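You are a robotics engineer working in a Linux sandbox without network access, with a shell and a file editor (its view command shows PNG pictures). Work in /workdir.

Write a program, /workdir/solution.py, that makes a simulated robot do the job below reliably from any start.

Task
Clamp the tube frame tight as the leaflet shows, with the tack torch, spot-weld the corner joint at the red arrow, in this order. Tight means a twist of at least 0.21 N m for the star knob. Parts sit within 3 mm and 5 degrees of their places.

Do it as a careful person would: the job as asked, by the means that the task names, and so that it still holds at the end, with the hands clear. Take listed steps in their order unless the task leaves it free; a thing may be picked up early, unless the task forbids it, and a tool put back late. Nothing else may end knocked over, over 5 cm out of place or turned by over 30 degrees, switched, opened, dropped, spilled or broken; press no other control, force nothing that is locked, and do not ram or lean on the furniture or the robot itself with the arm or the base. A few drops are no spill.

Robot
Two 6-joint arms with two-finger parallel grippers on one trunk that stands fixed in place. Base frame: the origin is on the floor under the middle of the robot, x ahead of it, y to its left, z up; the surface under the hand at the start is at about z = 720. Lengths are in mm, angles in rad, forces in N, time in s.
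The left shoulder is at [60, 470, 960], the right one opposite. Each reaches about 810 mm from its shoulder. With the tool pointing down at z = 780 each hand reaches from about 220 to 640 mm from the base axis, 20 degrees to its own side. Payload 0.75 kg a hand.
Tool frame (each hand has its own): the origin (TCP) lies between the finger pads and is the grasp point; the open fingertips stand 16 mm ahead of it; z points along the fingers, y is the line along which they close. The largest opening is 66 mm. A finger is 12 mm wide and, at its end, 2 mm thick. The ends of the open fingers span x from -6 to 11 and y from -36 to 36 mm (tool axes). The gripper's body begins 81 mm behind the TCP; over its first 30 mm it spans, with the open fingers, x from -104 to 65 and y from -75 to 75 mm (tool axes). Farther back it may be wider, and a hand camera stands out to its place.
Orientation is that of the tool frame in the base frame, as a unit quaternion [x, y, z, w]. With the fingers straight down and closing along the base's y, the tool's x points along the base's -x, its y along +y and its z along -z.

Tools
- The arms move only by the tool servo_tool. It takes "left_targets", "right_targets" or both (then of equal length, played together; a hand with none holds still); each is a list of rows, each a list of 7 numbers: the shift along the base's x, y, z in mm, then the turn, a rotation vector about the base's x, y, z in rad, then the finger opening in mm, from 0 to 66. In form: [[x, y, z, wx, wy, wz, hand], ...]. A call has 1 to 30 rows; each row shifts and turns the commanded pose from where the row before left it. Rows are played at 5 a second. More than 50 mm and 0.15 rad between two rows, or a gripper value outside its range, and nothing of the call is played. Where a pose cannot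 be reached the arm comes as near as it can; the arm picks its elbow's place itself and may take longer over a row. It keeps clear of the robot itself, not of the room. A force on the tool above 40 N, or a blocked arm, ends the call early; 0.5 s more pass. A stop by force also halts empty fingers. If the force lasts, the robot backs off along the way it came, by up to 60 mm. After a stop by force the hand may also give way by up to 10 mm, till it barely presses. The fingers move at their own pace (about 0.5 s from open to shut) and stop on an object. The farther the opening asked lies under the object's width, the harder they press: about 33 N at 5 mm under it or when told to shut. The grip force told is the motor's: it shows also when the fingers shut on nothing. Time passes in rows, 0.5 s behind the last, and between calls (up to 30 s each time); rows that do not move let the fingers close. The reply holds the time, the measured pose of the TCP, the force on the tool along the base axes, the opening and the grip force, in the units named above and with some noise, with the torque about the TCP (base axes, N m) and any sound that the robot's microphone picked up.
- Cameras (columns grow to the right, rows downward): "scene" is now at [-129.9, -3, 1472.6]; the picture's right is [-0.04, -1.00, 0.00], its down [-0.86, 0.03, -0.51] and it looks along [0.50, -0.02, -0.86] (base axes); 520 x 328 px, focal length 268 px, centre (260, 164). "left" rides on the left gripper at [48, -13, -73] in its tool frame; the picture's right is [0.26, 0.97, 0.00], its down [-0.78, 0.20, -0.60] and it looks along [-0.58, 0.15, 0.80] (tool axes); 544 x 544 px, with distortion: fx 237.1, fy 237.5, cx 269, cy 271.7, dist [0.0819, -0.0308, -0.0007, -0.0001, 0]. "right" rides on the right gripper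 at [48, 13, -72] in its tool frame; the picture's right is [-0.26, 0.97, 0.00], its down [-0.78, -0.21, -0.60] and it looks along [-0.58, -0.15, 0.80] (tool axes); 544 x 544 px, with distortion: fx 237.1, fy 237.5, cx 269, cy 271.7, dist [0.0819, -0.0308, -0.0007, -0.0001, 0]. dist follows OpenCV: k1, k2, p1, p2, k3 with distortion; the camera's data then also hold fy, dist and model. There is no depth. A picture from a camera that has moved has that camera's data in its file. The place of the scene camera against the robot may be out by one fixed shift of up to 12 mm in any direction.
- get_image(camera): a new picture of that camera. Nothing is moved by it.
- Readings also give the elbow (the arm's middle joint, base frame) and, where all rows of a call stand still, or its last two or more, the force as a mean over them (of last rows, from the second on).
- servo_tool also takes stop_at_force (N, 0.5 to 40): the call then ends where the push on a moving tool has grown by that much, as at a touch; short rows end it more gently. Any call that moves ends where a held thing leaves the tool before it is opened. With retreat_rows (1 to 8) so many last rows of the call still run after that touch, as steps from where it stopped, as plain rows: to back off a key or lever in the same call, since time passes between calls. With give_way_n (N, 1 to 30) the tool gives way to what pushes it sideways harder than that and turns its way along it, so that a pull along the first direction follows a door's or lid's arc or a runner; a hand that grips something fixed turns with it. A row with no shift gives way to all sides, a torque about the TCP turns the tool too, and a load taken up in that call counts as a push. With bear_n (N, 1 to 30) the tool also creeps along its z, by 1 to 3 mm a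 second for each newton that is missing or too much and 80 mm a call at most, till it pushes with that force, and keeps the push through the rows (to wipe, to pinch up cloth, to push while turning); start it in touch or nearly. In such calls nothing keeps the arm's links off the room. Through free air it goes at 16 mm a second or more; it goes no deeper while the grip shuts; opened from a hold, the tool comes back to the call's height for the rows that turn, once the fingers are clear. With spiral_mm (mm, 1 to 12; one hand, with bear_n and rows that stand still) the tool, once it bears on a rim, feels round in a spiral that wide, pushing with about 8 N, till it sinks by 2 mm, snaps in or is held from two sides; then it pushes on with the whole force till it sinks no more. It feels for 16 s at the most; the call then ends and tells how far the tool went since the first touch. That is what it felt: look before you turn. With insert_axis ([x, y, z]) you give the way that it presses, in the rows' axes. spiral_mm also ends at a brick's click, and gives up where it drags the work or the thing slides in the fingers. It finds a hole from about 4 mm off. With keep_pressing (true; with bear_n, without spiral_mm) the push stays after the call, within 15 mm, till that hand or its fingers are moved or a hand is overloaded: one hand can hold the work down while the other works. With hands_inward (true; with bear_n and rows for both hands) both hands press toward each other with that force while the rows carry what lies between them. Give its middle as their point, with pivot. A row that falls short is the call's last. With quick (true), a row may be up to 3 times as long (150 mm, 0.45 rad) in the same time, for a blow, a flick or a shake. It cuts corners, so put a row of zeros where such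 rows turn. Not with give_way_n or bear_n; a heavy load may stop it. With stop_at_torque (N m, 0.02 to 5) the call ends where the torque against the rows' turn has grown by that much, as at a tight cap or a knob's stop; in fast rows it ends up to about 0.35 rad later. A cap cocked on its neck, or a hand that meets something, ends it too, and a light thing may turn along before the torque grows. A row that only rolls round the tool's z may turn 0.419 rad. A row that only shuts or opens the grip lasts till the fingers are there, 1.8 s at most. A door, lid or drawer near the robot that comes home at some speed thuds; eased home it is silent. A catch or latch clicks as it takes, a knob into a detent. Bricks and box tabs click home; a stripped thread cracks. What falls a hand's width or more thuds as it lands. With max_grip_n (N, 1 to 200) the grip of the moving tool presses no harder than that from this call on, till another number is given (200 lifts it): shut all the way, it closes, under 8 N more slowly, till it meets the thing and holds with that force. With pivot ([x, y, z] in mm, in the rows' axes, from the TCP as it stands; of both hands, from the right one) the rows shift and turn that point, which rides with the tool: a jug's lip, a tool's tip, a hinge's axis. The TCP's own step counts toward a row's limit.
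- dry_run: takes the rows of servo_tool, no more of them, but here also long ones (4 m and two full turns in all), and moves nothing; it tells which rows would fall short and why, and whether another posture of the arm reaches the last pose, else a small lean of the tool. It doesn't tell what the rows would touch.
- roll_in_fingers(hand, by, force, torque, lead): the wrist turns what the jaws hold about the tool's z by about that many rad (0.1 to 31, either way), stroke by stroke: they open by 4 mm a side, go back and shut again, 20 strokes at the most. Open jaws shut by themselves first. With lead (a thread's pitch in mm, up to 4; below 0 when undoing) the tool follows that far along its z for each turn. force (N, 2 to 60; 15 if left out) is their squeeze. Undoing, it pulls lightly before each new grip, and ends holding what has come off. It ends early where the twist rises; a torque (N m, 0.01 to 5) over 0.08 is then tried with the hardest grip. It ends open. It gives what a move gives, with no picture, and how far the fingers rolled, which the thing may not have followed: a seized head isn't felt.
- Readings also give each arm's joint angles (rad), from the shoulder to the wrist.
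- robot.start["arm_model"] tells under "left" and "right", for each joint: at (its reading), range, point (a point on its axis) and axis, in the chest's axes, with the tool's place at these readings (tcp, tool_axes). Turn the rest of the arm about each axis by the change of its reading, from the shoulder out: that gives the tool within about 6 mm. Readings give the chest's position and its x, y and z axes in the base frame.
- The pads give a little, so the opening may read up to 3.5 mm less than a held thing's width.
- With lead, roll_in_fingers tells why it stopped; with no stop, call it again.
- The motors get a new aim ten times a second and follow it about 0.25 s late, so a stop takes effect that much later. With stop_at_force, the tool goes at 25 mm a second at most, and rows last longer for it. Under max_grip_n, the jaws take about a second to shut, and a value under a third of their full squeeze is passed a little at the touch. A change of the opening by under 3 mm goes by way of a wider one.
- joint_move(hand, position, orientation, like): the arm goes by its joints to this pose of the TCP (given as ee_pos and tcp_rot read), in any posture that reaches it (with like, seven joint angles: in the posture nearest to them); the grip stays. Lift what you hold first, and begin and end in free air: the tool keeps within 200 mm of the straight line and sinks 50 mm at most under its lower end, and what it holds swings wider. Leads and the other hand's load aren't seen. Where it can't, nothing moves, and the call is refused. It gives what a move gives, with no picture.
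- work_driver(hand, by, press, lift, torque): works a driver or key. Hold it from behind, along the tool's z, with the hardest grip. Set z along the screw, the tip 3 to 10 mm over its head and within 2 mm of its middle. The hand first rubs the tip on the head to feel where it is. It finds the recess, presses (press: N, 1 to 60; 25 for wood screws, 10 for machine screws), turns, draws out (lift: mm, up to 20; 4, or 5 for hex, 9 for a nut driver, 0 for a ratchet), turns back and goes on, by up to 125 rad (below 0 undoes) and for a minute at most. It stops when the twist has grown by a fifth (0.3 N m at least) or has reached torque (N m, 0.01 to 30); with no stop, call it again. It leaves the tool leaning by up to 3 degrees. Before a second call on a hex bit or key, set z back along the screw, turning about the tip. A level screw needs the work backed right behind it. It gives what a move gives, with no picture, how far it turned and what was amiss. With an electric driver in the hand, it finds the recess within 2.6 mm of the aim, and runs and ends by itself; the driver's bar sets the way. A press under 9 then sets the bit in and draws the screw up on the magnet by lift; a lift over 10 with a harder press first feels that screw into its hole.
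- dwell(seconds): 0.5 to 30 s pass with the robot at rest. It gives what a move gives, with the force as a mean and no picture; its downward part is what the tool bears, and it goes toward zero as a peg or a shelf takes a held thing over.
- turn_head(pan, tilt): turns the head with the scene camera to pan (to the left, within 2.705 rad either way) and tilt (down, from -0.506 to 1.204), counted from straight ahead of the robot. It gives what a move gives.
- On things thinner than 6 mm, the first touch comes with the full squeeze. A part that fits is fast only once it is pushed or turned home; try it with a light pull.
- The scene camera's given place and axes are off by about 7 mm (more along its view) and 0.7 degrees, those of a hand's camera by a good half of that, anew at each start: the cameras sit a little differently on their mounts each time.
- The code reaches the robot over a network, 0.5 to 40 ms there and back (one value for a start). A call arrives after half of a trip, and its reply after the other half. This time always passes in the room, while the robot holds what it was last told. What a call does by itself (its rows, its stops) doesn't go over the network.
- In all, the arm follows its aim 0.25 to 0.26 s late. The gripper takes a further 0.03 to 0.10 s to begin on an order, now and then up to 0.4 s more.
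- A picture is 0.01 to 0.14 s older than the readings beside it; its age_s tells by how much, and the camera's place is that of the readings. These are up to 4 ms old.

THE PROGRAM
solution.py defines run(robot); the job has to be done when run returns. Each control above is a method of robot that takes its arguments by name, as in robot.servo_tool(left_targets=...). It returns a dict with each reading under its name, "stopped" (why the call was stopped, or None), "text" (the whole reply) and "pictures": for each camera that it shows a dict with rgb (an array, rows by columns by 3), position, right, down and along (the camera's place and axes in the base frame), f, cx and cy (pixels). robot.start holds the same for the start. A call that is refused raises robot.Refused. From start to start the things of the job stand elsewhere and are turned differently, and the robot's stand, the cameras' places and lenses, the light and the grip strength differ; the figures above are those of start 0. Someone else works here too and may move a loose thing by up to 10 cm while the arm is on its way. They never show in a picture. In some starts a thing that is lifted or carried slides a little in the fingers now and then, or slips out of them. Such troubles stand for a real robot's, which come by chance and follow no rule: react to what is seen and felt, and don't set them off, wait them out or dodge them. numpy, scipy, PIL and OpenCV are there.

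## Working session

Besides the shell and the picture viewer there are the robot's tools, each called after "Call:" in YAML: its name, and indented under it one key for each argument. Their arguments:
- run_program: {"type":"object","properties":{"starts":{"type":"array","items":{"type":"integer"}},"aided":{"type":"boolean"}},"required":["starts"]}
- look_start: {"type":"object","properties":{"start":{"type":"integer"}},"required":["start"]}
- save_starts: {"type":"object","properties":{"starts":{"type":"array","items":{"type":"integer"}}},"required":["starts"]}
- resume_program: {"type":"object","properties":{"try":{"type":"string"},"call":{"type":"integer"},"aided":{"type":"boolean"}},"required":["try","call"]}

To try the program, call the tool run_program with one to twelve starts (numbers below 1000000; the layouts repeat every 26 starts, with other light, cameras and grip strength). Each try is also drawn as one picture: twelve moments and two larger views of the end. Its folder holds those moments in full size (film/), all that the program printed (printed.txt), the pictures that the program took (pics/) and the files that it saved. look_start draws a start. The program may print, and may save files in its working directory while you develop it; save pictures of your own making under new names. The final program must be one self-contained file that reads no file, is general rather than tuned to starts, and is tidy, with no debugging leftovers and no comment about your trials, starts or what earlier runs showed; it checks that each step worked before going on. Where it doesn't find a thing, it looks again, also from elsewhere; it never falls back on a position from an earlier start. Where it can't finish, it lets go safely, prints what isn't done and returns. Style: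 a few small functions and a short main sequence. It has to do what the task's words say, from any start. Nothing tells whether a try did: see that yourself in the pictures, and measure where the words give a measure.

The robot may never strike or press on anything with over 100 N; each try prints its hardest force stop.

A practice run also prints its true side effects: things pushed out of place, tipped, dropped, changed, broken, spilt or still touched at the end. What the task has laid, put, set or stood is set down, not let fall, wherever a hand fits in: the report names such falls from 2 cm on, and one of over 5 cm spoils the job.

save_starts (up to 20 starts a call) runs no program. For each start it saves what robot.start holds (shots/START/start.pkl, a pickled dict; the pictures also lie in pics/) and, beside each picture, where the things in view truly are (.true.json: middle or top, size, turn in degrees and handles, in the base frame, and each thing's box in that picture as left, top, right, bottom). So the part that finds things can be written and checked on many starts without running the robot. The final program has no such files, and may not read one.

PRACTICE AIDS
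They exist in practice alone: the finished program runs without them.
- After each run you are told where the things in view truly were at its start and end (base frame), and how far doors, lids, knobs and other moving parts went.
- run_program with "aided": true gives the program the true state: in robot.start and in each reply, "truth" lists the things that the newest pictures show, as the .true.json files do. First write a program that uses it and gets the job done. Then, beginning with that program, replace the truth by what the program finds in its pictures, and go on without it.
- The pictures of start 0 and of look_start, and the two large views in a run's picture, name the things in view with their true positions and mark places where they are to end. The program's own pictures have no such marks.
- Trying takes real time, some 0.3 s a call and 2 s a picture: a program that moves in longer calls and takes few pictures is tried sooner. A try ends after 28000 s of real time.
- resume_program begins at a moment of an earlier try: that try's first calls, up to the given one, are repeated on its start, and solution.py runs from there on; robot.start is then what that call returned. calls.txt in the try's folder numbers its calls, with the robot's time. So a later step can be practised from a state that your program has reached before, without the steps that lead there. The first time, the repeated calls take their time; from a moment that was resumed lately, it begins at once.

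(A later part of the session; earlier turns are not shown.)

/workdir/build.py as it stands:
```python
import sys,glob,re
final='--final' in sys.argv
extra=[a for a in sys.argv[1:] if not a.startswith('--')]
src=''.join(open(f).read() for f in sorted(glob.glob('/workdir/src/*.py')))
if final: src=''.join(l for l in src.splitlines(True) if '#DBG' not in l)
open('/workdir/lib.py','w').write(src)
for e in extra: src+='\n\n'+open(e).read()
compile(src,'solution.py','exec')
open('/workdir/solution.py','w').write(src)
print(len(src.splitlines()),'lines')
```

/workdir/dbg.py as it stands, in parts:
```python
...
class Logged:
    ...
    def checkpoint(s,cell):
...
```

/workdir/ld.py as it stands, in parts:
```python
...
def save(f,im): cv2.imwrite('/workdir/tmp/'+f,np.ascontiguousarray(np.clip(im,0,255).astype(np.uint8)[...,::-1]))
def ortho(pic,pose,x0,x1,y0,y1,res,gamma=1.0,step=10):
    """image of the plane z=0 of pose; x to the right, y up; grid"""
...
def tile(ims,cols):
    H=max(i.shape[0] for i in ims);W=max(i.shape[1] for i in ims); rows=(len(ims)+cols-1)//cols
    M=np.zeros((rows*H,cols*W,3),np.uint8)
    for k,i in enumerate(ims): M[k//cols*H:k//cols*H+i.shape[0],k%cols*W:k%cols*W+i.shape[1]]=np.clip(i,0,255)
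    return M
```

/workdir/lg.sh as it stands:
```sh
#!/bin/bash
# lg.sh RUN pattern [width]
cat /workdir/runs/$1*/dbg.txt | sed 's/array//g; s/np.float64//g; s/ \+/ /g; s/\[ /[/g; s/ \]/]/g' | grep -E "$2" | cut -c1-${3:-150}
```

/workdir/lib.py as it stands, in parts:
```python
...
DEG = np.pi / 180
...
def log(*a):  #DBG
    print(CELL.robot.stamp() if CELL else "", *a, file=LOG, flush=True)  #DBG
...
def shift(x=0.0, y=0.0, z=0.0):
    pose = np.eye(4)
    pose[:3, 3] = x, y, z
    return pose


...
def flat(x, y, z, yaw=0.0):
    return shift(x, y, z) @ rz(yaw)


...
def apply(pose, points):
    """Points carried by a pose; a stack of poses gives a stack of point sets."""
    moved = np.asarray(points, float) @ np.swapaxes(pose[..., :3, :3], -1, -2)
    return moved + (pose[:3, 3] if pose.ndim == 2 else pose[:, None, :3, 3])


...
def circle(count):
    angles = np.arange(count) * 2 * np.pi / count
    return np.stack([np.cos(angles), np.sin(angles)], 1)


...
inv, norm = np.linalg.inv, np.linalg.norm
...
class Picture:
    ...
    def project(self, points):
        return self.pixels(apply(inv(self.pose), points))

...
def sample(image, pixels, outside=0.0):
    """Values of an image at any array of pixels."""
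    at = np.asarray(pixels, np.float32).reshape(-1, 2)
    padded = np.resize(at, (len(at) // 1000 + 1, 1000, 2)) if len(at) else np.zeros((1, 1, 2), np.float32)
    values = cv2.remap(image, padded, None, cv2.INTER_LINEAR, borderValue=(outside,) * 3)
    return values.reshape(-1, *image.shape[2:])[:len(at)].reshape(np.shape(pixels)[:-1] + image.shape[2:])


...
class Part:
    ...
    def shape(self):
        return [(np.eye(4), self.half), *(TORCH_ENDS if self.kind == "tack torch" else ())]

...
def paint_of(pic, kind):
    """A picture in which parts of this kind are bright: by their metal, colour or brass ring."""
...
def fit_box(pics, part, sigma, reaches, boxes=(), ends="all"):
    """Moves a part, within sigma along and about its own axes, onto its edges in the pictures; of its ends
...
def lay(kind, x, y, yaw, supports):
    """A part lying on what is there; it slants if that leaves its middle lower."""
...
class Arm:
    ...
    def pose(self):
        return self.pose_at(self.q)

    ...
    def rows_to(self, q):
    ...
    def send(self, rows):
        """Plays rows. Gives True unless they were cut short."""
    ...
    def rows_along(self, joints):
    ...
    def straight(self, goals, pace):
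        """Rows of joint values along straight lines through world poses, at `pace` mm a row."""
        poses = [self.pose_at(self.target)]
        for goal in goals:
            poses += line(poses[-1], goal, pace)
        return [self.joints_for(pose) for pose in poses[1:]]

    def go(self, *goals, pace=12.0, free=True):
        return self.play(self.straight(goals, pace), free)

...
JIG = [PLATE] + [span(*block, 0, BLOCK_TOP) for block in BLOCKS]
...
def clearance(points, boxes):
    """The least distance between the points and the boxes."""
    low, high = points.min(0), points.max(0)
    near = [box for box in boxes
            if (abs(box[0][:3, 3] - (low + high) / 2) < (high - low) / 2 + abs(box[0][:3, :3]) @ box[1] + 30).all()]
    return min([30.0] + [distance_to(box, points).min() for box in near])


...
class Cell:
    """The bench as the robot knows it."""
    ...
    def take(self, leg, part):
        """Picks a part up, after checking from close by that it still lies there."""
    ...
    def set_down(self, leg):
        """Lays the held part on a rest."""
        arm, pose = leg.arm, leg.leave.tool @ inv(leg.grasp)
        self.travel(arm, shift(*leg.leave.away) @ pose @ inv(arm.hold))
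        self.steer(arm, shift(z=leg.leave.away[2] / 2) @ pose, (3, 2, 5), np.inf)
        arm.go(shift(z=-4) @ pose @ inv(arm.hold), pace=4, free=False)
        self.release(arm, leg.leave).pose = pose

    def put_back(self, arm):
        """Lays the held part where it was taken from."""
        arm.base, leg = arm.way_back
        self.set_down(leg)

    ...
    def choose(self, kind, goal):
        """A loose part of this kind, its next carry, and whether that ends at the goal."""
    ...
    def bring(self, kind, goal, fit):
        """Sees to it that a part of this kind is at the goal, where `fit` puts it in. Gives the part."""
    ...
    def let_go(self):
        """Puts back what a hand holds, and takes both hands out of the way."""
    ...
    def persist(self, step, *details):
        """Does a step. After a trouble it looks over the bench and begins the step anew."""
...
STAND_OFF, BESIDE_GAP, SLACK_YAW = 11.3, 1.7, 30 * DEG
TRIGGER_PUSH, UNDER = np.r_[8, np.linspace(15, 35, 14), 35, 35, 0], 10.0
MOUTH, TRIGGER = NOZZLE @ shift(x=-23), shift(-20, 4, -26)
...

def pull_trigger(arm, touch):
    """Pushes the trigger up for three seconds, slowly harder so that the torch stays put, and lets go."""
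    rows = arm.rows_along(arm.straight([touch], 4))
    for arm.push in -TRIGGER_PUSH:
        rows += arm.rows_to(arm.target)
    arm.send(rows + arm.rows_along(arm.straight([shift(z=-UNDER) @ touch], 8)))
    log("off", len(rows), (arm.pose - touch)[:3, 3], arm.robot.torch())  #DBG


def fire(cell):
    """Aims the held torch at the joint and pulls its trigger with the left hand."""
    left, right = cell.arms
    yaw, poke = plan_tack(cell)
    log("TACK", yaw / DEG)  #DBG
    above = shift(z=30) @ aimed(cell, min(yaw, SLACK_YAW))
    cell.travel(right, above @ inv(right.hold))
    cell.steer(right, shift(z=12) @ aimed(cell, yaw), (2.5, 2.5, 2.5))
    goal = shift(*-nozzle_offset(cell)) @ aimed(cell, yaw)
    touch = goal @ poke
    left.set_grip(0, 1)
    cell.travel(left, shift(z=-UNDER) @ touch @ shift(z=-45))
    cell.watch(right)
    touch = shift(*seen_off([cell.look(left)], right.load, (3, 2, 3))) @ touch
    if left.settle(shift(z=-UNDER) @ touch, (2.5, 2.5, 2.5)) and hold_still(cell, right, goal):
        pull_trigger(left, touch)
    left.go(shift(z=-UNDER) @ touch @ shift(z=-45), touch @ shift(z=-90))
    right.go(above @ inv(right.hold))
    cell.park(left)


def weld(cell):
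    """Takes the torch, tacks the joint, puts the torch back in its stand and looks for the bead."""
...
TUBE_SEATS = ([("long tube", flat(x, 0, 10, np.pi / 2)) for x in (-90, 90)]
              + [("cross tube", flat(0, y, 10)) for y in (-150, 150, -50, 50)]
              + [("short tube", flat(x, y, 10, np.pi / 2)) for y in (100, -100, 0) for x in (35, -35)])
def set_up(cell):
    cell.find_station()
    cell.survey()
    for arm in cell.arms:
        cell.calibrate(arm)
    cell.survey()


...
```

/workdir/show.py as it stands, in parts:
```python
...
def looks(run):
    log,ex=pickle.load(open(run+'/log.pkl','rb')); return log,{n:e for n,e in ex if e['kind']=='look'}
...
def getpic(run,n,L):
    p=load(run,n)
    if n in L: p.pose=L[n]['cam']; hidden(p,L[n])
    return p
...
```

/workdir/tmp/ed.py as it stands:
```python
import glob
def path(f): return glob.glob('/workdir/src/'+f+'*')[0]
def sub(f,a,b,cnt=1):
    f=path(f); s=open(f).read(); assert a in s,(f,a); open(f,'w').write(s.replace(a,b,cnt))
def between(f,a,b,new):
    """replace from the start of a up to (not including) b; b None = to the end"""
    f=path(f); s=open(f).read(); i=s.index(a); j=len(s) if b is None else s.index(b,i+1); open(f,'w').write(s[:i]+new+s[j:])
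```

```bash
cd /workdir/tmp; python3 - <<'E'
from ed import *
sub('i',"TRIGGER_PUSH, UNDER = np.r_[8, np.linspace(15, 35, 14), 35, 35, 0], 10.0","TRIGGER_PUSHES, UNDER = (np.r_[8, np.linspace(15, 35, 14)], np.linspace(37, 43, 5)), 10.0")
between('i','def pull_trigger','def fire','''def pull_trigger(arm, touch):
    """Pushes the trigger up for three seconds, slowly harder so that the torch stays put, and lets go.
    If it has not clicked by then, it pushes on a little."""
    rows = arm.rows_along(arm.straight([touch], 4))
    for pushes in TRIGGER_PUSHES:
        for arm.push in -pushes:
            rows += arm.rows_to(arm.target)
        arm.send(rows)
        log("pushed", (arm.pose - touch)[:3, 3], arm.robot.torch())  #DBG
        rows = []
        if "click" in arm.reply["text"]:
            break
    arm.push = 0
    arm.send(arm.rows_to(arm.target) + arm.rows_along(arm.straight([shift(z=-UNDER) @ touch], 8)))
    log("off", len(rows), (arm.pose - touch)[:3, 3], arm.robot.torch())  #DBG


''')
E
cd ..; cat > exp/n1.py <<'E'
def job(cell):
    set_up(cell)
    torch=next(p for p in cell.parts if p.kind=='tack torch')
    J=np.linalg.inv(cell.base)[:3,3]
    near=[p for p in cell.parts if p is not torch and min(clearance(apply(p.pose,p.points)+[0,0,z],torch.boxes) for z in (0,15,30,45,60,80))<11]
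    log('NEAR',[(p.kind,p.pose[:2,3]) for p in near],J)
    try:
        for part in near:
            others=[p for p in cell.parts if p.kind==part.kind and p is not part and not p.placed]
            for p in others: p.placed=True
            if part.kind=='short tube':
                cell.bring('short tube',flat(-35,0,10,np.pi/2),insert_tube)
            else:
                part,leg,last=cell.choose('star knob',flat(0,-100,47)); log('LEG',leg.cost,leg.take.away,np.arcsin(leg.grasp[0,2])/DEG,last)
                cell.take(leg,part)
                if last: cell.put_back(leg.arm)
                else: cell.set_down(leg)
            for p in others: p.placed=False
        if J[0]>490:
            for kind,seat in (TUBE_SEATS[0],TUBE_SEATS[2]): cell.persist(Cell.bring,kind,seat,insert_tube)
            cell.robot.checkpoint(cell)
            weld(cell)
    except Failed as e:
        log('FAILED',e)
    cell.let_go()
E
python3 build.py exp/n1.py
```

```text
1861 lines
```

Call:
run_program:
  starts: [16,1,2,11,17]
  aided: true

```text
start 16: the program ran to its end; ended at 166 s after 72 calls; force stops 0; side effects: none; picture: runs/054_start16/film.png
truly, at the start (base frame, mm): long tube middle [465.0, 276.0, 730.0], turned 0.0 degrees; long tube middle [417.0, 336.0, 730.0], turned 0.0 degrees; cross tube middle [345.0, 374.0, 730.0], turned -1.0 degrees; cross tube middle [562.0, 406.0, 730.0], turned 3.0 degrees; cross tube middle [362.0, 416.0, 730.0], turned 1.0 degrees; cross tube middle [541.0, 481.0, 730.0], turned -5.0 degrees; short tube middle [281.0, -161.0, 730.0], turned 179.0 degrees; short tube middle [289.0, -230.0, 730.0], turned -91.0 degrees; short tube middle [377.0, -239.0, 730.0], turned 13.0 degrees; short tube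 middle [329.0, -383.0, 730.0], turned 26.0 degrees; short tube middle [409.0, -184.0, 730.0], turned 11.0 degrees; short tube middle [572.0, -234.0, 730.0], turned -40.0 degrees; clamp bar middle [426.0, 572.0, 725.0], turned 163.0 degrees; star knob middle [315.0, -487.0, 730.0], turned 71.0 degrees; star knob middle [630.0, -162.0, 730.0], turned 101.0 degrees; tack torch middle [447.0, -380.0, 800.0], turned 180.0 degrees
truly, at the end (base frame, mm): long tube middle [465.0, 276.0, 730.0], turned 0.0 degrees; long tube middle [417.0, 336.0, 730.0], turned 0.0 degrees; cross tube middle [345.0, 374.0, 730.0], turned -1.0 degrees; cross tube middle [562.0, 406.0, 730.0], turned 3.0 degrees; cross tube middle [362.0, 416.0, 730.0], turned 1.0 degrees; cross tube middle [541.0, 481.0, 730.0], turned -5.0 degrees; short tube middle [281.0, -161.0, 730.0], turned 179.0 degrees; short tube middle [289.0, -230.0, 730.0], turned -91.0 degrees; short tube middle [377.0, -239.0, 730.0], turned 13.0 degrees; short tube middle [356.0, -379.0, 730.0], turned 21.0 degrees; short tube middle [409.0, -184.0, 730.0], turned 11.0 degrees; short tube middle [572.0, -234.0, 730.0], turned -40.0 degrees; clamp bar middle [426.0, 572.0, 725.0], turned 163.0 degrees; star knob middle [315.0, -487.0, 730.0], turned 71.0 degrees; star knob middle [630.0, -162.0, 730.0], turned 101.0 degrees; tack torch middle [447.0, -380.0, 800.0], turned 180.0 degrees
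real 178 s

start 1: the program ran to its end; ended at 176 s after 89 calls; force stops 0; side effects: none; picture: runs/054_start1/film.png
truly, at the start (base frame, mm): long tube middle [450.0, 229.0, 730.0], turned 2.0 degrees; long tube middle [428.0, 274.0, 730.0], turned 0.0 degrees; cross tube middle [337.0, 326.0, 730.0], turned 4.0 degrees; cross tube middle [610.0, 323.0, 730.0], turned -7.0 degrees; cross tube middle [348.0, 381.0, 730.0], turned 6.0 degrees; cross tube middle [535.0, 375.0, 730.0], turned 0.0 degrees; short tube middle [325.0, -265.0, 730.0], turned -20.0 degrees; short tube middle [334.0, -401.0, 730.0], turned 177.0 degrees; short tube middle [427.0, -265.0, 730.0], turned -13.0 degrees; short tube middle [336.0, -335.0, 730.0], turned 150.0 degrees; short tube middle [623.0, -135.0, 730.0], turned -10.0 degrees; short tube middle [651.0, -263.0, 730.0], turned 109.0 degrees; clamp bar middle [510.0, 449.0, 725.0], turned -7.0 degrees; star knob middle [262.0, -103.0, 730.0], turned -55.0 degrees; star knob middle [343.0, -493.0, 730.0], turned -118.0 degrees; tack torch middle [447.0, -430.0, 800.0], turned 180.0 degrees
truly, at the end (base frame, mm): long tube middle [450.0, 229.0, 730.0], turned 2.0 degrees; long tube middle [428.0, 274.0, 730.0], turned 0.0 degrees; cross tube middle [337.0, 326.0, 730.0], turned 4.0 degrees; cross tube middle [610.0, 323.0, 730.0], turned -7.0 degrees; cross tube middle [348.0, 381.0, 730.0], turned 6.0 degrees; cross tube middle [535.0, 375.0, 730.0], turned 0.0 degrees; short tube middle [325.0, -265.0, 730.0], turned -20.0 degrees; short tube middle [380.0, -11.0, 742.0], turned -90.0 degrees; short tube middle [427.0, -265.0, 730.0], turned -13.0 degrees; short tube middle [336.0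, -335.0, 730.0], turned 150.0 degrees; short tube middle [623.0, -135.0, 730.0], turned -10.0 degrees; short tube middle [651.0, -263.0, 730.0], turned 109.0 degrees; clamp bar middle [510.0, 449.0, 725.0], turned -7.0 degrees; star knob middle [262.0, -103.0, 730.0], turned -55.0 degrees; star knob middle [343.0, -493.0, 730.0], turned -118.0 degrees; tack torch middle [447.0, -430.0, 800.0], turned 180.0 degrees
real 176 s

start 2: the program ran to its end; ended at 177 s after 83 calls; force stops 0; side effects: none; picture: runs/054_start2/film.png
truly, at the start (base frame, mm): long tube middle [498.0, 259.0, 730.0], turned 0.0 degrees; long tube middle [541.0, 304.0, 730.0], turned 2.0 degrees; cross tube middle [403.0, 360.0, 730.0], turned 0.0 degrees; cross tube middle [637.0, 356.0, 730.0], turned 5.0 degrees; cross tube middle [385.0, 430.0, 730.0], turned 8.0 degrees; cross tube middle [612.0, 412.0, 730.0], turned 0.0 degrees; short tube middle [347.0, -237.0, 730.0], turned -137.0 degrees; short tube middle [396.0, -395.0, 730.0], turned 87.0 degrees; short tube middle [471.0, -174.0, 730.0], turned 9.0 degrees; short tube middle [447.0, -265.0, 730.0], turned 6.0 degrees; short tube middle [671.0, -113.0, 730.0], turned 16.0 degrees; short tube middle [699.0, -190.0, 730.0], turned -18.0 degrees; clamp bar middle [488.0, 536.0, 725.0], turned 162.0 degrees; star knob middle [660.0, -257.0, 730.0], turned 4.0 degrees; star knob middle [604.0, -288.0, 730.0], turned 144.0 degrees; tack torch middle [497.0, -380.0, 800.0], turned 180.0 degrees
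truly, at the end (base frame, mm): long tube middle [498.0, 259.0, 730.0], turned 0.0 degrees; long tube middle [541.0, 304.0, 730.0], turned 2.0 degrees; cross tube middle [403.0, 360.0, 730.0], turned 0.0 degrees; cross tube middle [637.0, 356.0, 730.0], turned 5.0 degrees; cross tube middle [385.0, 430.0, 730.0], turned 8.0 degrees; cross tube middle [612.0, 412.0, 730.0], turned 0.0 degrees; short tube middle [347.0, -237.0, 730.0], turned -137.0 degrees; short tube middle [430.0, 37.0, 742.0], turned 90.0 degrees; short tube middle [471.0, -174.0, 730.0], turned 9.0 degrees; short tube middle [447.0, -265.0, 730.0], turned 6.0 degrees; short tube middle [671.0, -113.0, 730.0], turned 16.0 degrees; short tube middle [699.0, -190.0, 730.0], turned -18.0 degrees; clamp bar middle [488.0, 536.0, 725.0], turned 162.0 degrees; star knob middle [660.0, -257.0, 730.0], turned 4.0 degrees; star knob middle [604.0, -288.0, 730.0], turned 144.0 degrees; tack torch middle [497.0, -380.0, 800.0], turned 180.0 degrees
real 179 s

start 11: the program ran to its end; ended at 174 s after 90 calls; force stops 0; side effects: none; picture: runs/054_start11/film.png
truly, at the start (base frame, mm): long tube middle [515.0, 222.0, 730.0], turned 179.0 degrees; long tube middle [439.0, 288.0, 730.0], turned -1.0 degrees; cross tube middle [329.0, 325.0, 730.0], turned 0.0 degrees; cross tube middle [575.0, 329.0, 730.0], turned -1.0 degrees; cross tube middle [346.0, 384.0, 730.0], turned 4.0 degrees; cross tube middle [594.0, 385.0, 730.0], turned 2.0 degrees; short tube middle [310.0, -250.0, 730.0], turned 135.0 degrees; short tube middle [308.0, -362.0, 730.0], turned -170.0 degrees; short tube middle [416.0, -245.0, 730.0], turned 3.0 degrees; short tube middle [417.0, -306.0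, 730.0], turned -10.0 degrees; short tube middle [610.0, -105.0, 730.0], turned -3.0 degrees; short tube middle [586.0, -219.0, 730.0], turned 100.0 degrees; clamp bar middle [470.0, 476.0, 725.0], turned 7.0 degrees; star knob middle [416.0, -378.0, 730.0], turned 30.0 degrees; star knob middle [343.0, -426.0, 730.0], turned 106.0 degrees; tack torch middle [447.0, -430.0, 800.0], turned 180.0 degrees
truly, at the end (base frame, mm): long tube middle [515.0, 222.0, 730.0], turned 179.0 degrees; long tube middle [439.0, 288.0, 730.0], turned -1.0 degrees; cross tube middle [329.0, 325.0, 730.0], turned 0.0 degrees; cross tube middle [575.0, 329.0, 730.0], turned -1.0 degrees; cross tube middle [346.0, 384.0, 730.0], turned 4.0 degrees; cross tube middle [594.0, 385.0, 730.0], turned 2.0 degrees; short tube middle [310.0, -250.0, 730.0], turned 135.0 degrees; short tube middle [308.0, -362.0, 730.0], turned -170.0 degrees; short tube middle [416.0, -245.0, 730.0], turned 3.0 degrees; short tube middle [417.0, -306.0, 730.0], turned -10.0 degrees; short tube middle [610.0, -105.0, 730.0], turned -3.0 degrees; short tube middle [586.0, -219.0, 730.0], turned 100.0 degrees; clamp bar middle [470.0, 476.0, 725.0], turned 7.0 degrees; star knob middle [416.0, -378.0, 730.0], turned 30.0 degrees; star knob middle [343.0, -426.0, 730.0], turned 106.0 degrees; tack torch middle [447.0, -430.0, 800.0], turned 180.0 degrees
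real 148 s

start 17: the program ran to its end; ended at 364 s after 191 calls; force stops 0; side effects: none; picture: runs/054_start17/film.png
truly, at the start (base frame, mm): long tube middle [517.0, 115.0, 730.0], turned -8.0 degrees; long tube middle [520.0, 181.0, 730.0], turned 0.0 degrees; cross tube middle [445.0, 225.0, 730.0], turned 0.0 degrees; cross tube middle [666.0, 231.0, 730.0], turned -7.0 degrees; cross tube middle [460.0, 273.0, 730.0], turned 0.0 degrees; cross tube middle [635.0, 275.0, 730.0], turned 0.0 degrees; short tube middle [418.0, -358.0, 730.0], turned -29.0 degrees; short tube middle [422.0, -439.0, 730.0], turned -176.0 degrees; short tube middle [532.0, -330.0, 730.0], turned -10.0 degrees; short tube middle [542.0, -387.0, 730.0], turned -9.0 degrees; short tube middle [694.0, -353.0, 730.0], turned -71.0 degrees; short tube middle [641.0, -459.0, 730.0], turned 73.0 degrees; clamp bar middle [616.0, 379.0, 725.0], turned 165.0 degrees; star knob middle [492.0, -624.0, 730.0], turned -93.0 degrees; tack torch middle [547.0, -530.0, 800.0], turned 180.0 degrees; frame jig middle [515.0, -110.0, 746.0], turned -90.0 degrees
truly, at the end (base frame, mm): long tube middle [425.0, -110.0, 742.0], turned -90.0 degrees; long tube middle [520.0, 181.0, 730.0], turned 0.0 degrees; cross tube middle [520.0, -260.0, 742.0], turned -180.0 degrees; cross tube middle [666.0, 231.0, 730.0], turned -7.0 degrees; cross tube middle [460.0, 273.0, 730.0], turned 0.0 degrees; cross tube middle [635.0, 275.0, 730.0], turned 0.0 degrees; short tube middle [418.0, -358.0, 730.0], turned -29.0 degrees; short tube middle [422.0, -439.0, 730.0], turned -176.0 degrees; short tube middle [532.0, -330.0, 730.0], turned -10.0 degrees; short tube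 middle [542.0, -387.0, 730.0], turned -9.0 degrees; short tube middle [694.0, -353.0, 730.0], turned -71.0 degrees; short tube middle [641.0, -459.0, 730.0], turned 73.0 degrees; clamp bar middle [616.0, 379.0, 725.0], turned 165.0 degrees; star knob middle [700.0, -601.0, 730.0], turned 47.0 degrees; star knob middle [492.0, -624.0, 730.0], turned -93.0 degrees; tack torch middle [548.0, -531.0, 800.0], turned -179.0 degrees
Looking again: the long tube is not where it was.
real 352 s
```

```bash
cd /workdir; ./lg.sh 054_start16 "NEAR|LEG|refind|grip|watch|FAIL|tight|cut" 220; echo; ./lg.sh 054_start11 "NEAR|LEG|refind|grip|watch|FAIL|tight|cut" 200; echo; ./lg.sh 054_start17 "TACK|seen|aim|pushed|off |SOUND|bead" 200; for s in 1 2; do ./lg.sh 054_start${s}/ "LEG|grip|watch|FAIL|tight|cut" 200 2>/dev/null| head -3; done; tail -14 runs/054_start16/calls.txt | cut -c1-100
```

```text
[62 127s] NEAR [('short tube', ([-85.97, -421.77]))] [412.38 40.86 736.52]
[62 127s] LEG short tube [-35. 0.] from [-86. -422. -2.] right s -24.0 lean 12.0 cost [26.91 24. 1.2] True
[64 154s] refind short tube [0.99 0.93 0.97 0.26 0.37] (68, 62, 23, 7) [-0.62 -1.37 -0. 0. 0. 0.01] T-err [0.08 -0.28 -0.] yaw 0.3 tilt 0/0.0
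[66 156s] refind short tube [0.93 0.9 0.9 0.81 0.81] (81, 81, 24, 15) [-0.7 -0.52 -0. -0. -0. 0.05] T-err [-0.31 -1.06 -0.] yaw 0.4 tilt 0/0.0
[69 160s] gripped 0.0 [-0.28 -1.14 0.39] 23.9
[71 162s] FAILED the fingers missed the short tube

[89 171s] NEAR [] [406.65 -1.75 732.41]

[153 293s] TACK 56.0
[166 318s] seen cross tube 0.8 (263, 210, 0, 0) [-0. -0.01 0.51]
[166 318s] seen nozzle 0.91 (90, 82, 19, 19) [-0.24 -0.72 -0.9]
[170 324s] seen tack torch 0.75 (76, 57, 21, 21) [0.02 -3.11 -0.05]
[174 328s] aim [0.02 0.88 -0.57]
[175 332s] pushed [-0.73 -0.29 -2.09] [([-78.84, -145.45, 33.29]), -2.5, (-125.0, 22, ([2., -50., 140.]))]
[176 334s] pushed [0.27 -0.57 0.35] [([-77.54, -145.42, 34.96]), -0.9, (-125.0, 22, ([3., -50., 143.]))]
[177 335s] off 0 [-0.32 0.79 -10.27] [([-77.47, -145.17, 34.72]), -4.3, (-125.0, 22, ([3., -50., 143.]))]
[190 361s] bead 0.21021946
59 124.4 s servo_tool
60 124.4 s get_image
61 126.9 s servo_tool
62 126.9 s get_image
63 153.5 s servo_tool
64 153.5 s get_image
65 155.9 s servo_tool
66 156.0 s get_image
67 157.2 s servo_tool
68 158.6 s servo_tool
69 159.7 s servo_tool
70 160.7 s servo_tool
71 162.4 s servo_tool
72 166.2 s servo_tool
```

```bash
cd /workdir; ./lg.sh 054_start11 "survey|knob" 400 | cut -c1-60,250-400; python3 - <<'E'
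import sys; sys.path.insert(0,'/workdir')
from show import *
ims=[]
run='/workdir/runs/054_start11'; log,L=looks(run)
for n in sorted(L):
    c=L[n]['cam'][:3,3]
    if L[n]['side']=='right' and norm(c[:2]-[-72,-416])<230:
        p=getpic(run,n,L); im=ortho(p,shift(z=8),-160,40,-516,-316,0.6); cv2.putText(im,f'{n} {c.round()}',(4,320),0,.5,(255,255,0),1); ims.append(im)
run='/workdir/runs/054_start17'; log,L=looks(run); n=max(L); ims.append(cv2.resize(ortho(getpic(run,n,L),shift(z=21),-110,-50,-180,-120,0.2),ims[0].shape[1::-1]))
save('a.png',tile(ims,4))
E
```

```text
[4 4s] survey [('tac', 61, -420, 90, 0), ('cla', 57, 486, -7), ('sho', 172, -209, -2, 101), ('sho', 195, -95, -2, -3), ('sho', 0, -236, -2, 2), ('sho', -105, -239, -2, 134), ('sho', -108, -352, -2, 10)]
[52 109s] knob? [-90 -340] [0. -368.] 14.000694 T-err [-1. 0
[52 109s] knob? [-90 -340] [-72. -414.] 11.118683 T-err [0. 
[66 128s] knob? [-165 -170] [-130.51 -120.93] 7.7370567 T-er
[68 130s] knob? [-130.51 -120.93] [-130.95 -120.22] 9.144179
[68 130s] knob? [-130.51 -120.93] [-130.05 -119.33] 6.447374
[70 133s] knob? [-165 0] [-128.7 -105.55] 6.1107078 T-err [-
[72 135s] knob? [0 -110] [-114.29 -115.65] 8.699661 T-err [-
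[74 138s] knob? [0 90] [3.12 103.66] 6.4699326 T-err [2.12 4
[89 171s] survey [('tac', 61, -420, 90, 0), ('cla', 57, 486,170), ('sho', 172, -209, -2, 101), ('sho', 195, -95, -2, -3), ('sho', 0, -236, -2, 2), ('sho', -105, -239, -2, 135), ('sho', -108, -352, -2, 10), ('sta
```

View /workdir/tmp/a.png

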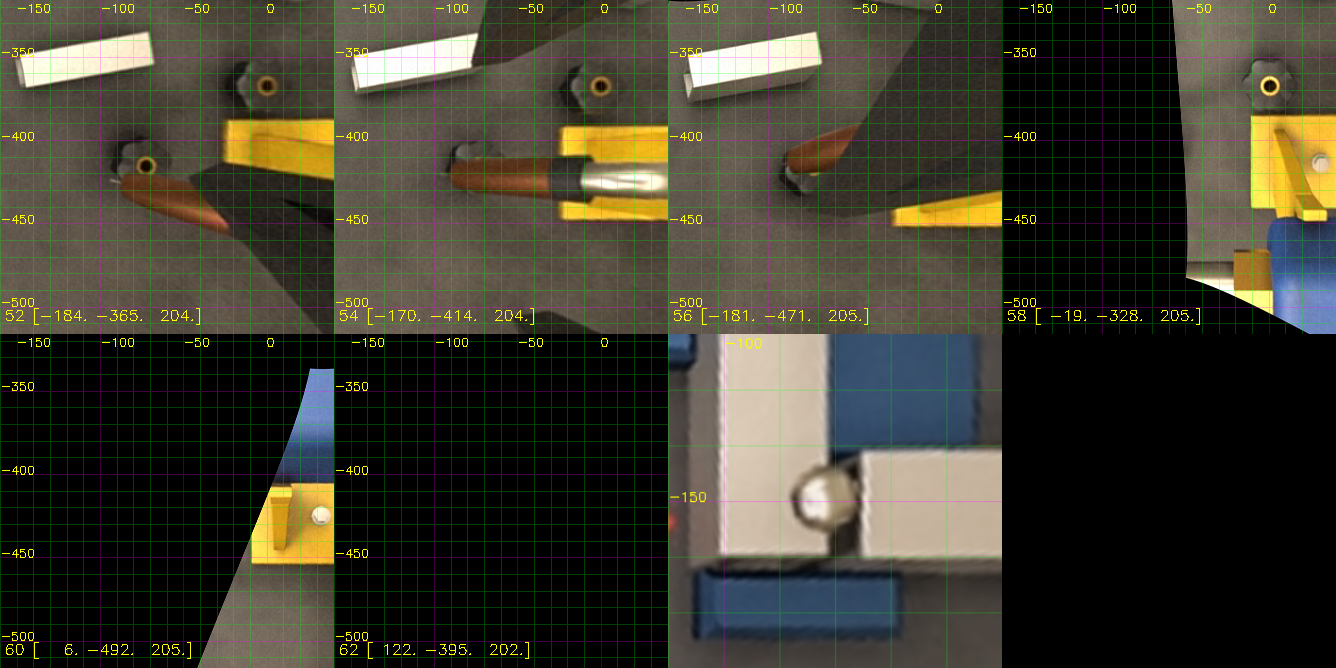

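```bash
cd /workdir; sed -n 1,75p src/b_vision.py; cat > tmp/y4.py <<'E'
import sys; sys.path.insert(0,'/workdir')
from show import *
import lib; lib.log=lambda *a:None
import re
out=[]
for run in sorted(glob.glob('/workdir/runs/05[1-4]*')):
    ls=[l for l in open(run+'/dbg.txt') if 'knob?' in l]
    if not ls: continue
    log,L=looks(run)
    for l in ls:
        n=int(l[1:].split()[0]); nums=re.findall(r'\[([^\]]*)\]',l)
        at=np.array(nums[2].split(),float); 
        if len(nums)<4: continue
        err=np.array(nums[3].split(),float); score=float(l.split(']')[3].split()[0])
        if n not in L: continue
        p=getpic(run,n,L)
        true=norm(err[:2])<8
        k=lay('star knob',*at,0,JIG); z=k.pose[2,3]
        if z>5 and true: k.pose[2,3]-=err[2]
        im=ortho(p,shift(z=k.pose[2,3]+10),at[0]-22,at[0]+22,at[1]-22,at[1]+22,0.5) if 0 else None
        px=lambda r: sample(p.rgb[:,:,0].astype(np.float32),p.project(apply(k.pose,[(r*c,r*s,10) for c,s in circle(16)])))
        f=fit_box([p],k,np.array([2,2,.01,1e-5,1e-5,1e-5]),(2,1.5))
        g=lambda r: sample(p.grey,p.project(apply(k.pose,[(r*c,r*s,10) for c,s in circle(16)])))
        b=paint_of(p,'star knob'); br=lambda r: sample(b,p.project(apply(k.pose,[(r*c,r*s,10) for c,s in circle(16)])))
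        print(run[-11:],n,true,at,'score %.1f fit %.2f'%(score,f),'grey hole %.0f ring %.0f body %.0f out %.0f'%(np.median(g(1)),np.median(g(4.9)),np.median(g(10)),np.median(g(26))),'brass %.0f %.0f'%(np.median(br(4.9)),np.median(br(10))),'dist %.0f'%norm(p.pose[:3,3]-k.pose[:3,3]))
E
python3 tmp/y4.py 2>&1 | sort -k3,3 -s | awk '{$1=$1};1' > tmp/y4.txt; grep -c True tmp/y4.txt; grep False tmp/y4.txt | sort -t' ' -k7 | head -30; grep True tmp/y4.txt | sed 's/.*score//' | sort -n | head -22
```

```text
# ---------------------------------------------------------------- pictures

class Picture:
    """A picture with its lens. `read` is the camera's pose as the robot reads it,
    `pose` the best estimate of it in the world, `hidden` what the fingers cover."""

    def __init__(self, data):
        self.rgb = data["rgb"].astype(np.float32)
        self.grey = self.rgb.mean(2)
        self.read = frame(*(data[key] for key in ("position", "right", "down", "along")))
        self.focal = np.array([data["f"], data.get("fy", data["f"])])
        self.centre = np.array([data["cx"], data["cy"]])
        self.lens = data.get("dist", np.zeros(5))
        self.pose = self.read
        self.hidden = np.zeros(self.grey.shape, np.float32)

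    def distort(self, xy):
        k1, k2, p1, p2, k3 = self.lens
        x, y = xy[..., 0], xy[..., 1]
        r2 = np.minimum(x * x + y * y, 3.0)
        gain = 1 + r2 * (k1 + r2 * (k2 + r2 * k3))
        return np.stack([x * gain + 2 * p1 * x * y + p2 * (r2 + 2 * x * x),
                         y * gain + p1 * (r2 + 2 * y * y) + 2 * p2 * x * y], -1)

    def pixels(self, points):
        """Pixels of points given in the camera's frame."""
        xy = np.clip(points[..., :2] / np.maximum(points[..., 2:], 0.1), -4, 4)
        return self.distort(xy) * self.focal + self.centre

    def project(self, points):
        return self.pixels(apply(inv(self.pose), points))

    def rays(self, pixels):
        """World directions in which pixels look."""
        xy = seen = (np.asarray(pixels, float) - self.centre) / self.focal
        for _ in range(10):
            xy = xy + seen - self.distort(xy)
        rays = np.concatenate([xy, np.ones_like(xy[..., :1])], -1) @ self.pose[:3, :3].T
        return rays / norm(rays, axis=-1, keepdims=True)

    def on_plane(self, pixels, z):
        rays = self.rays(pixels)
        return self.pose[:3, 3] + rays * (z - self.pose[2, 3]) / np.minimum(rays[..., 2:], -1e-3)

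    def shows(self, pixels):
        return sample(self.hidden, pixels, outside=1.0) < 0.01

    def blueness(self):
        red, _, blue = cv2.split(cv2.GaussianBlur(self.rgb, (0, 0), 0.6))
        return (blue - red) / (blue + red + 12)


def sample(image, pixels, outside=0.0):
    """Values of an image at any array of pixels."""
    at = np.asarray(pixels, np.float32).reshape(-1, 2)
    padded = np.resize(at, (len(at) // 1000 + 1, 1000, 2)) if len(at) else np.zeros((1, 1, 2), np.float32)
    values = cv2.remap(image, padded, None, cv2.INTER_LINEAR, borderValue=(outside,) * 3)
    return values.reshape(-1, *image.shape[2:])[:len(at)].reshape(np.shape(pixels)[:-1] + image.shape[2:])


def blobs(mask, least):
    """Pixel coordinates of each connected patch of at least that many pixels."""
    count, labels, stats, _ = cv2.connectedComponentsWithStats(mask.astype(np.uint8), connectivity=4)
    return [np.argwhere(labels == i)[:, ::-1] for i in range(1, count) if stats[i, cv2.CC_STAT_AREA] >= least]


def outline(corners, spacing, margin=1.5):
    """Samples along a level, counter-clockwise polygon: point, direction, outward normal."""
    corners, rows = np.array(corners, float), []
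    for a, b in zip(corners, np.roll(corners, -1, 0)):
        length = norm(b - a)
        along = (b - a) / length
        for s in np.linspace(margin, length - margin, max(int(length / spacing) + 1, 8 if length > 18 else 3)):
97
054_start11 70 False [-128.7 -105.55] score 6.1 fit 0.00 grey hole 195 ring 94 body 118 out 94 brass -4 -35 dist 216
053_start93 765 False [-134.34 -113.62] score 6.1 fit 0.71 grey hole 158 ring 87 body 124 out 91 brass -28 -58 dist 253
053_start93 958 False [-134.91 -101.64] score 6.3 fit 0.67 grey hole 190 ring 78 body 107 out 86 brass -19 -43 dist 256
053_start93 832 False [-133.8 -100.66] score 6.3 fit 0.71 grey hole 144 ring 77 body 109 out 84 brass -20 -47 dist 260
053_start93 1210 False [-133.87 -100.61] score 6.3 fit 0.75 grey hole 152 ring 87 body 118 out 94 brass -21 -53 dist 260
054_start11 68 False [-130.05 -119.33] score 6.4 fit 0.50 grey hole 163 ring 130 body 106 out 103 brass -9 -42 dist 219
052_start53 312 False [-111.07 -119.84] score 6.5 fit 0.00 grey hole 104 ring 130 body 144 out 116 brass -29 -30 dist 204
053_start93 1143 False [-134.29 -114.62] score 6.5 fit 0.75 grey hole 155 ring 85 body 118 out 87 brass -28 -59 dist 252
053_start93 895 False [-133.83 -100.62] score 6.5 fit 0.75 grey hole 158 ring 85 body 118 out 92 brass -21 -49 dist 260
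053_start93 954 False [-134.35 -113.63] score 6.6 fit 0.75 grey hole 143 ring 83 body 118 out 86 brass -26 -58 dist 253
053_start93 765 False [-135.28 -114.56] score 7.0 fit 0.67 grey hole 178 ring 87 body 126 out 92 brass -27 -55 dist 252
053_start93 891 False [-135.26 -114.67] score 7.0 fit 0.79 grey hole 157 ring 86 body 119 out 90 brass -28 -55 dist 253
052_start62 64 False [-130.72 -120.09] score 7.0 fit 0.79 grey hole 188 ring 84 body 116 out 88 brass -18 -42 dist 251
053_start93 1021 False [-133.8 -100.64] score 7.2 fit 0.75 grey hole 154 ring 82 body 115 out 89 brass -19 -50 dist 260
/054_start1 64 False [-130.07 -120.52] score 7.3 fit 0.71 grey hole 161 ring 74 body 101 out 73 brass -10 -34 dist 254
052_start63 332 False [-111.15 -119.49] score 7.4 fit 0.00 grey hole 108 ring 141 body 153 out 125 brass -27 -35 dist 201
053_start93 769 False [-133.83 -100.66] score 7.4 fit 0.67 grey hole 156 ring 84 body 117 out 90 brass -21 -47 dist 259
053_start93 1147 False [-133.64 -100.68] score 7.4 fit 0.71 grey hole 166 ring 83 body 116 out 90 brass -19 -47 dist 259
051_start32 64 False [-130.72 -119.48] score 7.5 fit 0.71 grey hole 177 ring 88 body 113 out 93 brass -14 -35 dist 256
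053_start93 463 False [-134.01 -100.69] score 7.7 fit 0.67 grey hole 170 ring 88 body 120 out 98 brass -23 -54 dist 257
054_start11 66 False [-130.51 -120.93] score 7.7 fit 0.75 grey hole 214 ring 99 body 144 out 102 brass -12 -39 dist 250
053_start93 1017 False [-134.32 -113.65] score 7.7 fit 0.79 grey hole 151 ring 86 body 123 out 90 brass -28 -61 dist 253
053_start93 1080 False [-134.3 -113.65] score 7.8 fit 0.75 grey hole 148 ring 79 body 119 out 85 brass -27 -58 dist 253
053_start93 828 False [-134.34 -114.53] score 7.8 fit 0.83 grey hole 163 ring 92 body 125 out 95 brass -29 -61 dist 253
053_start93 487 False [-135.29 -113.68] score 7.9 fit 0.75 grey hole 161 ring 87 body 122 out 93 brass -27 -56 dist 255
053_start70 68 False [-131.79 -116.04] score 8.1 fit 0.50 grey hole 123 ring 129 body 95 out 86 brass -21 -35 dist 214
051_start32 66 False [-130.96 -117.05] score 8.1 fit 0.50 grey hole 129 ring 92 body 99 out 94 brass -9 -27 dist 224
054_start11 72 False [-114.29 -115.65] score 8.7 fit 0.62 grey hole 253 ring 147 body 176 out 140 brass -15 -41 dist 195
054_start11 68 False [-130.95 -120.22] score 9.1 fit 0.67 grey hole 106 ring 219 body 103 out 78 brass -41 -15 dist 218
053_start70 66 False [-132.12 -118.23] score 9.1 fit 0.75 grey hole 200 ring 83 body 114 out 84 brass -16 -43 dist 242
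 6.1 fit 0.84 grey hole 12 ring 68 body 47 out 52 brass 35 -2 dist 287
 6.5 fit 0.84 grey hole 13 ring 75 body 47 out 54 brass 35 -2 dist 304
 6.9 fit 0.84 grey hole 12 ring 73 body 47 out 50 brass 36 -2 dist 281
 7.0 fit 0.84 grey hole 11 ring 70 body 40 out 50 brass 31 -2 dist 261
 7.3 fit 0.84 grey hole 12 ring 74 body 44 out 53 brass 36 -0 dist 292
 7.4 fit 0.79 grey hole 6 ring 83 body 49 out 52 brass 49 1 dist 241
 8.0 fit 0.84 grey hole 10 ring 62 body 39 out 47 brass 30 -2 dist 265
 8.2 fit 0.84 grey hole 11 ring 66 body 42 out 48 brass 33 1 dist 294
 8.6 fit 0.84 grey hole 11 ring 69 body 47 out 51 brass 35 -3 dist 285
 9.3 fit 0.84 grey hole 10 ring 64 body 41 out 50 brass 36 2 dist 292
 9.9 fit 0.84 grey hole 13 ring 74 body 46 out 56 brass 39 0 dist 284
 10.3 fit 0.84 grey hole 11 ring 62 body 41 out 53 brass 34 -1 dist 269
 10.9 fit 0.84 grey hole 11 ring 75 body 43 out 52 brass 34 -0 dist 279
 11.1 fit 0.79 grey hole 10 ring 99 body 59 out 64 brass 57 1 dist 239
 12.1 fit 0.84 grey hole 11 ring 62 body 40 out 47 brass 38 -1 dist 255
 12.7 fit 0.84 grey hole 11 ring 76 body 48 out 48 brass 38 -0 dist 280
 13.8 fit 0.84 grey hole 16 ring 92 body 56 out 66 brass 48 -2 dist 266
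 13.9 fit 0.84 grey hole 13 ring 62 body 38 out 43 brass 41 1 dist 265
 14.0 fit 0.84 grey hole 14 ring 87 body 56 out 63 brass 48 2 dist 276
 15.5 fit 0.84 grey hole 10 ring 70 body 40 out 46 brass 41 2 dist 253
 15.7 fit 0.84 grey hole 16 ring 225 body 104 out 20 brass 50 -3 dist 257
 18.9 fit 0.84 grey hole 7 ring 80 body 46 out 56 brass 36 -2 dist 257
```

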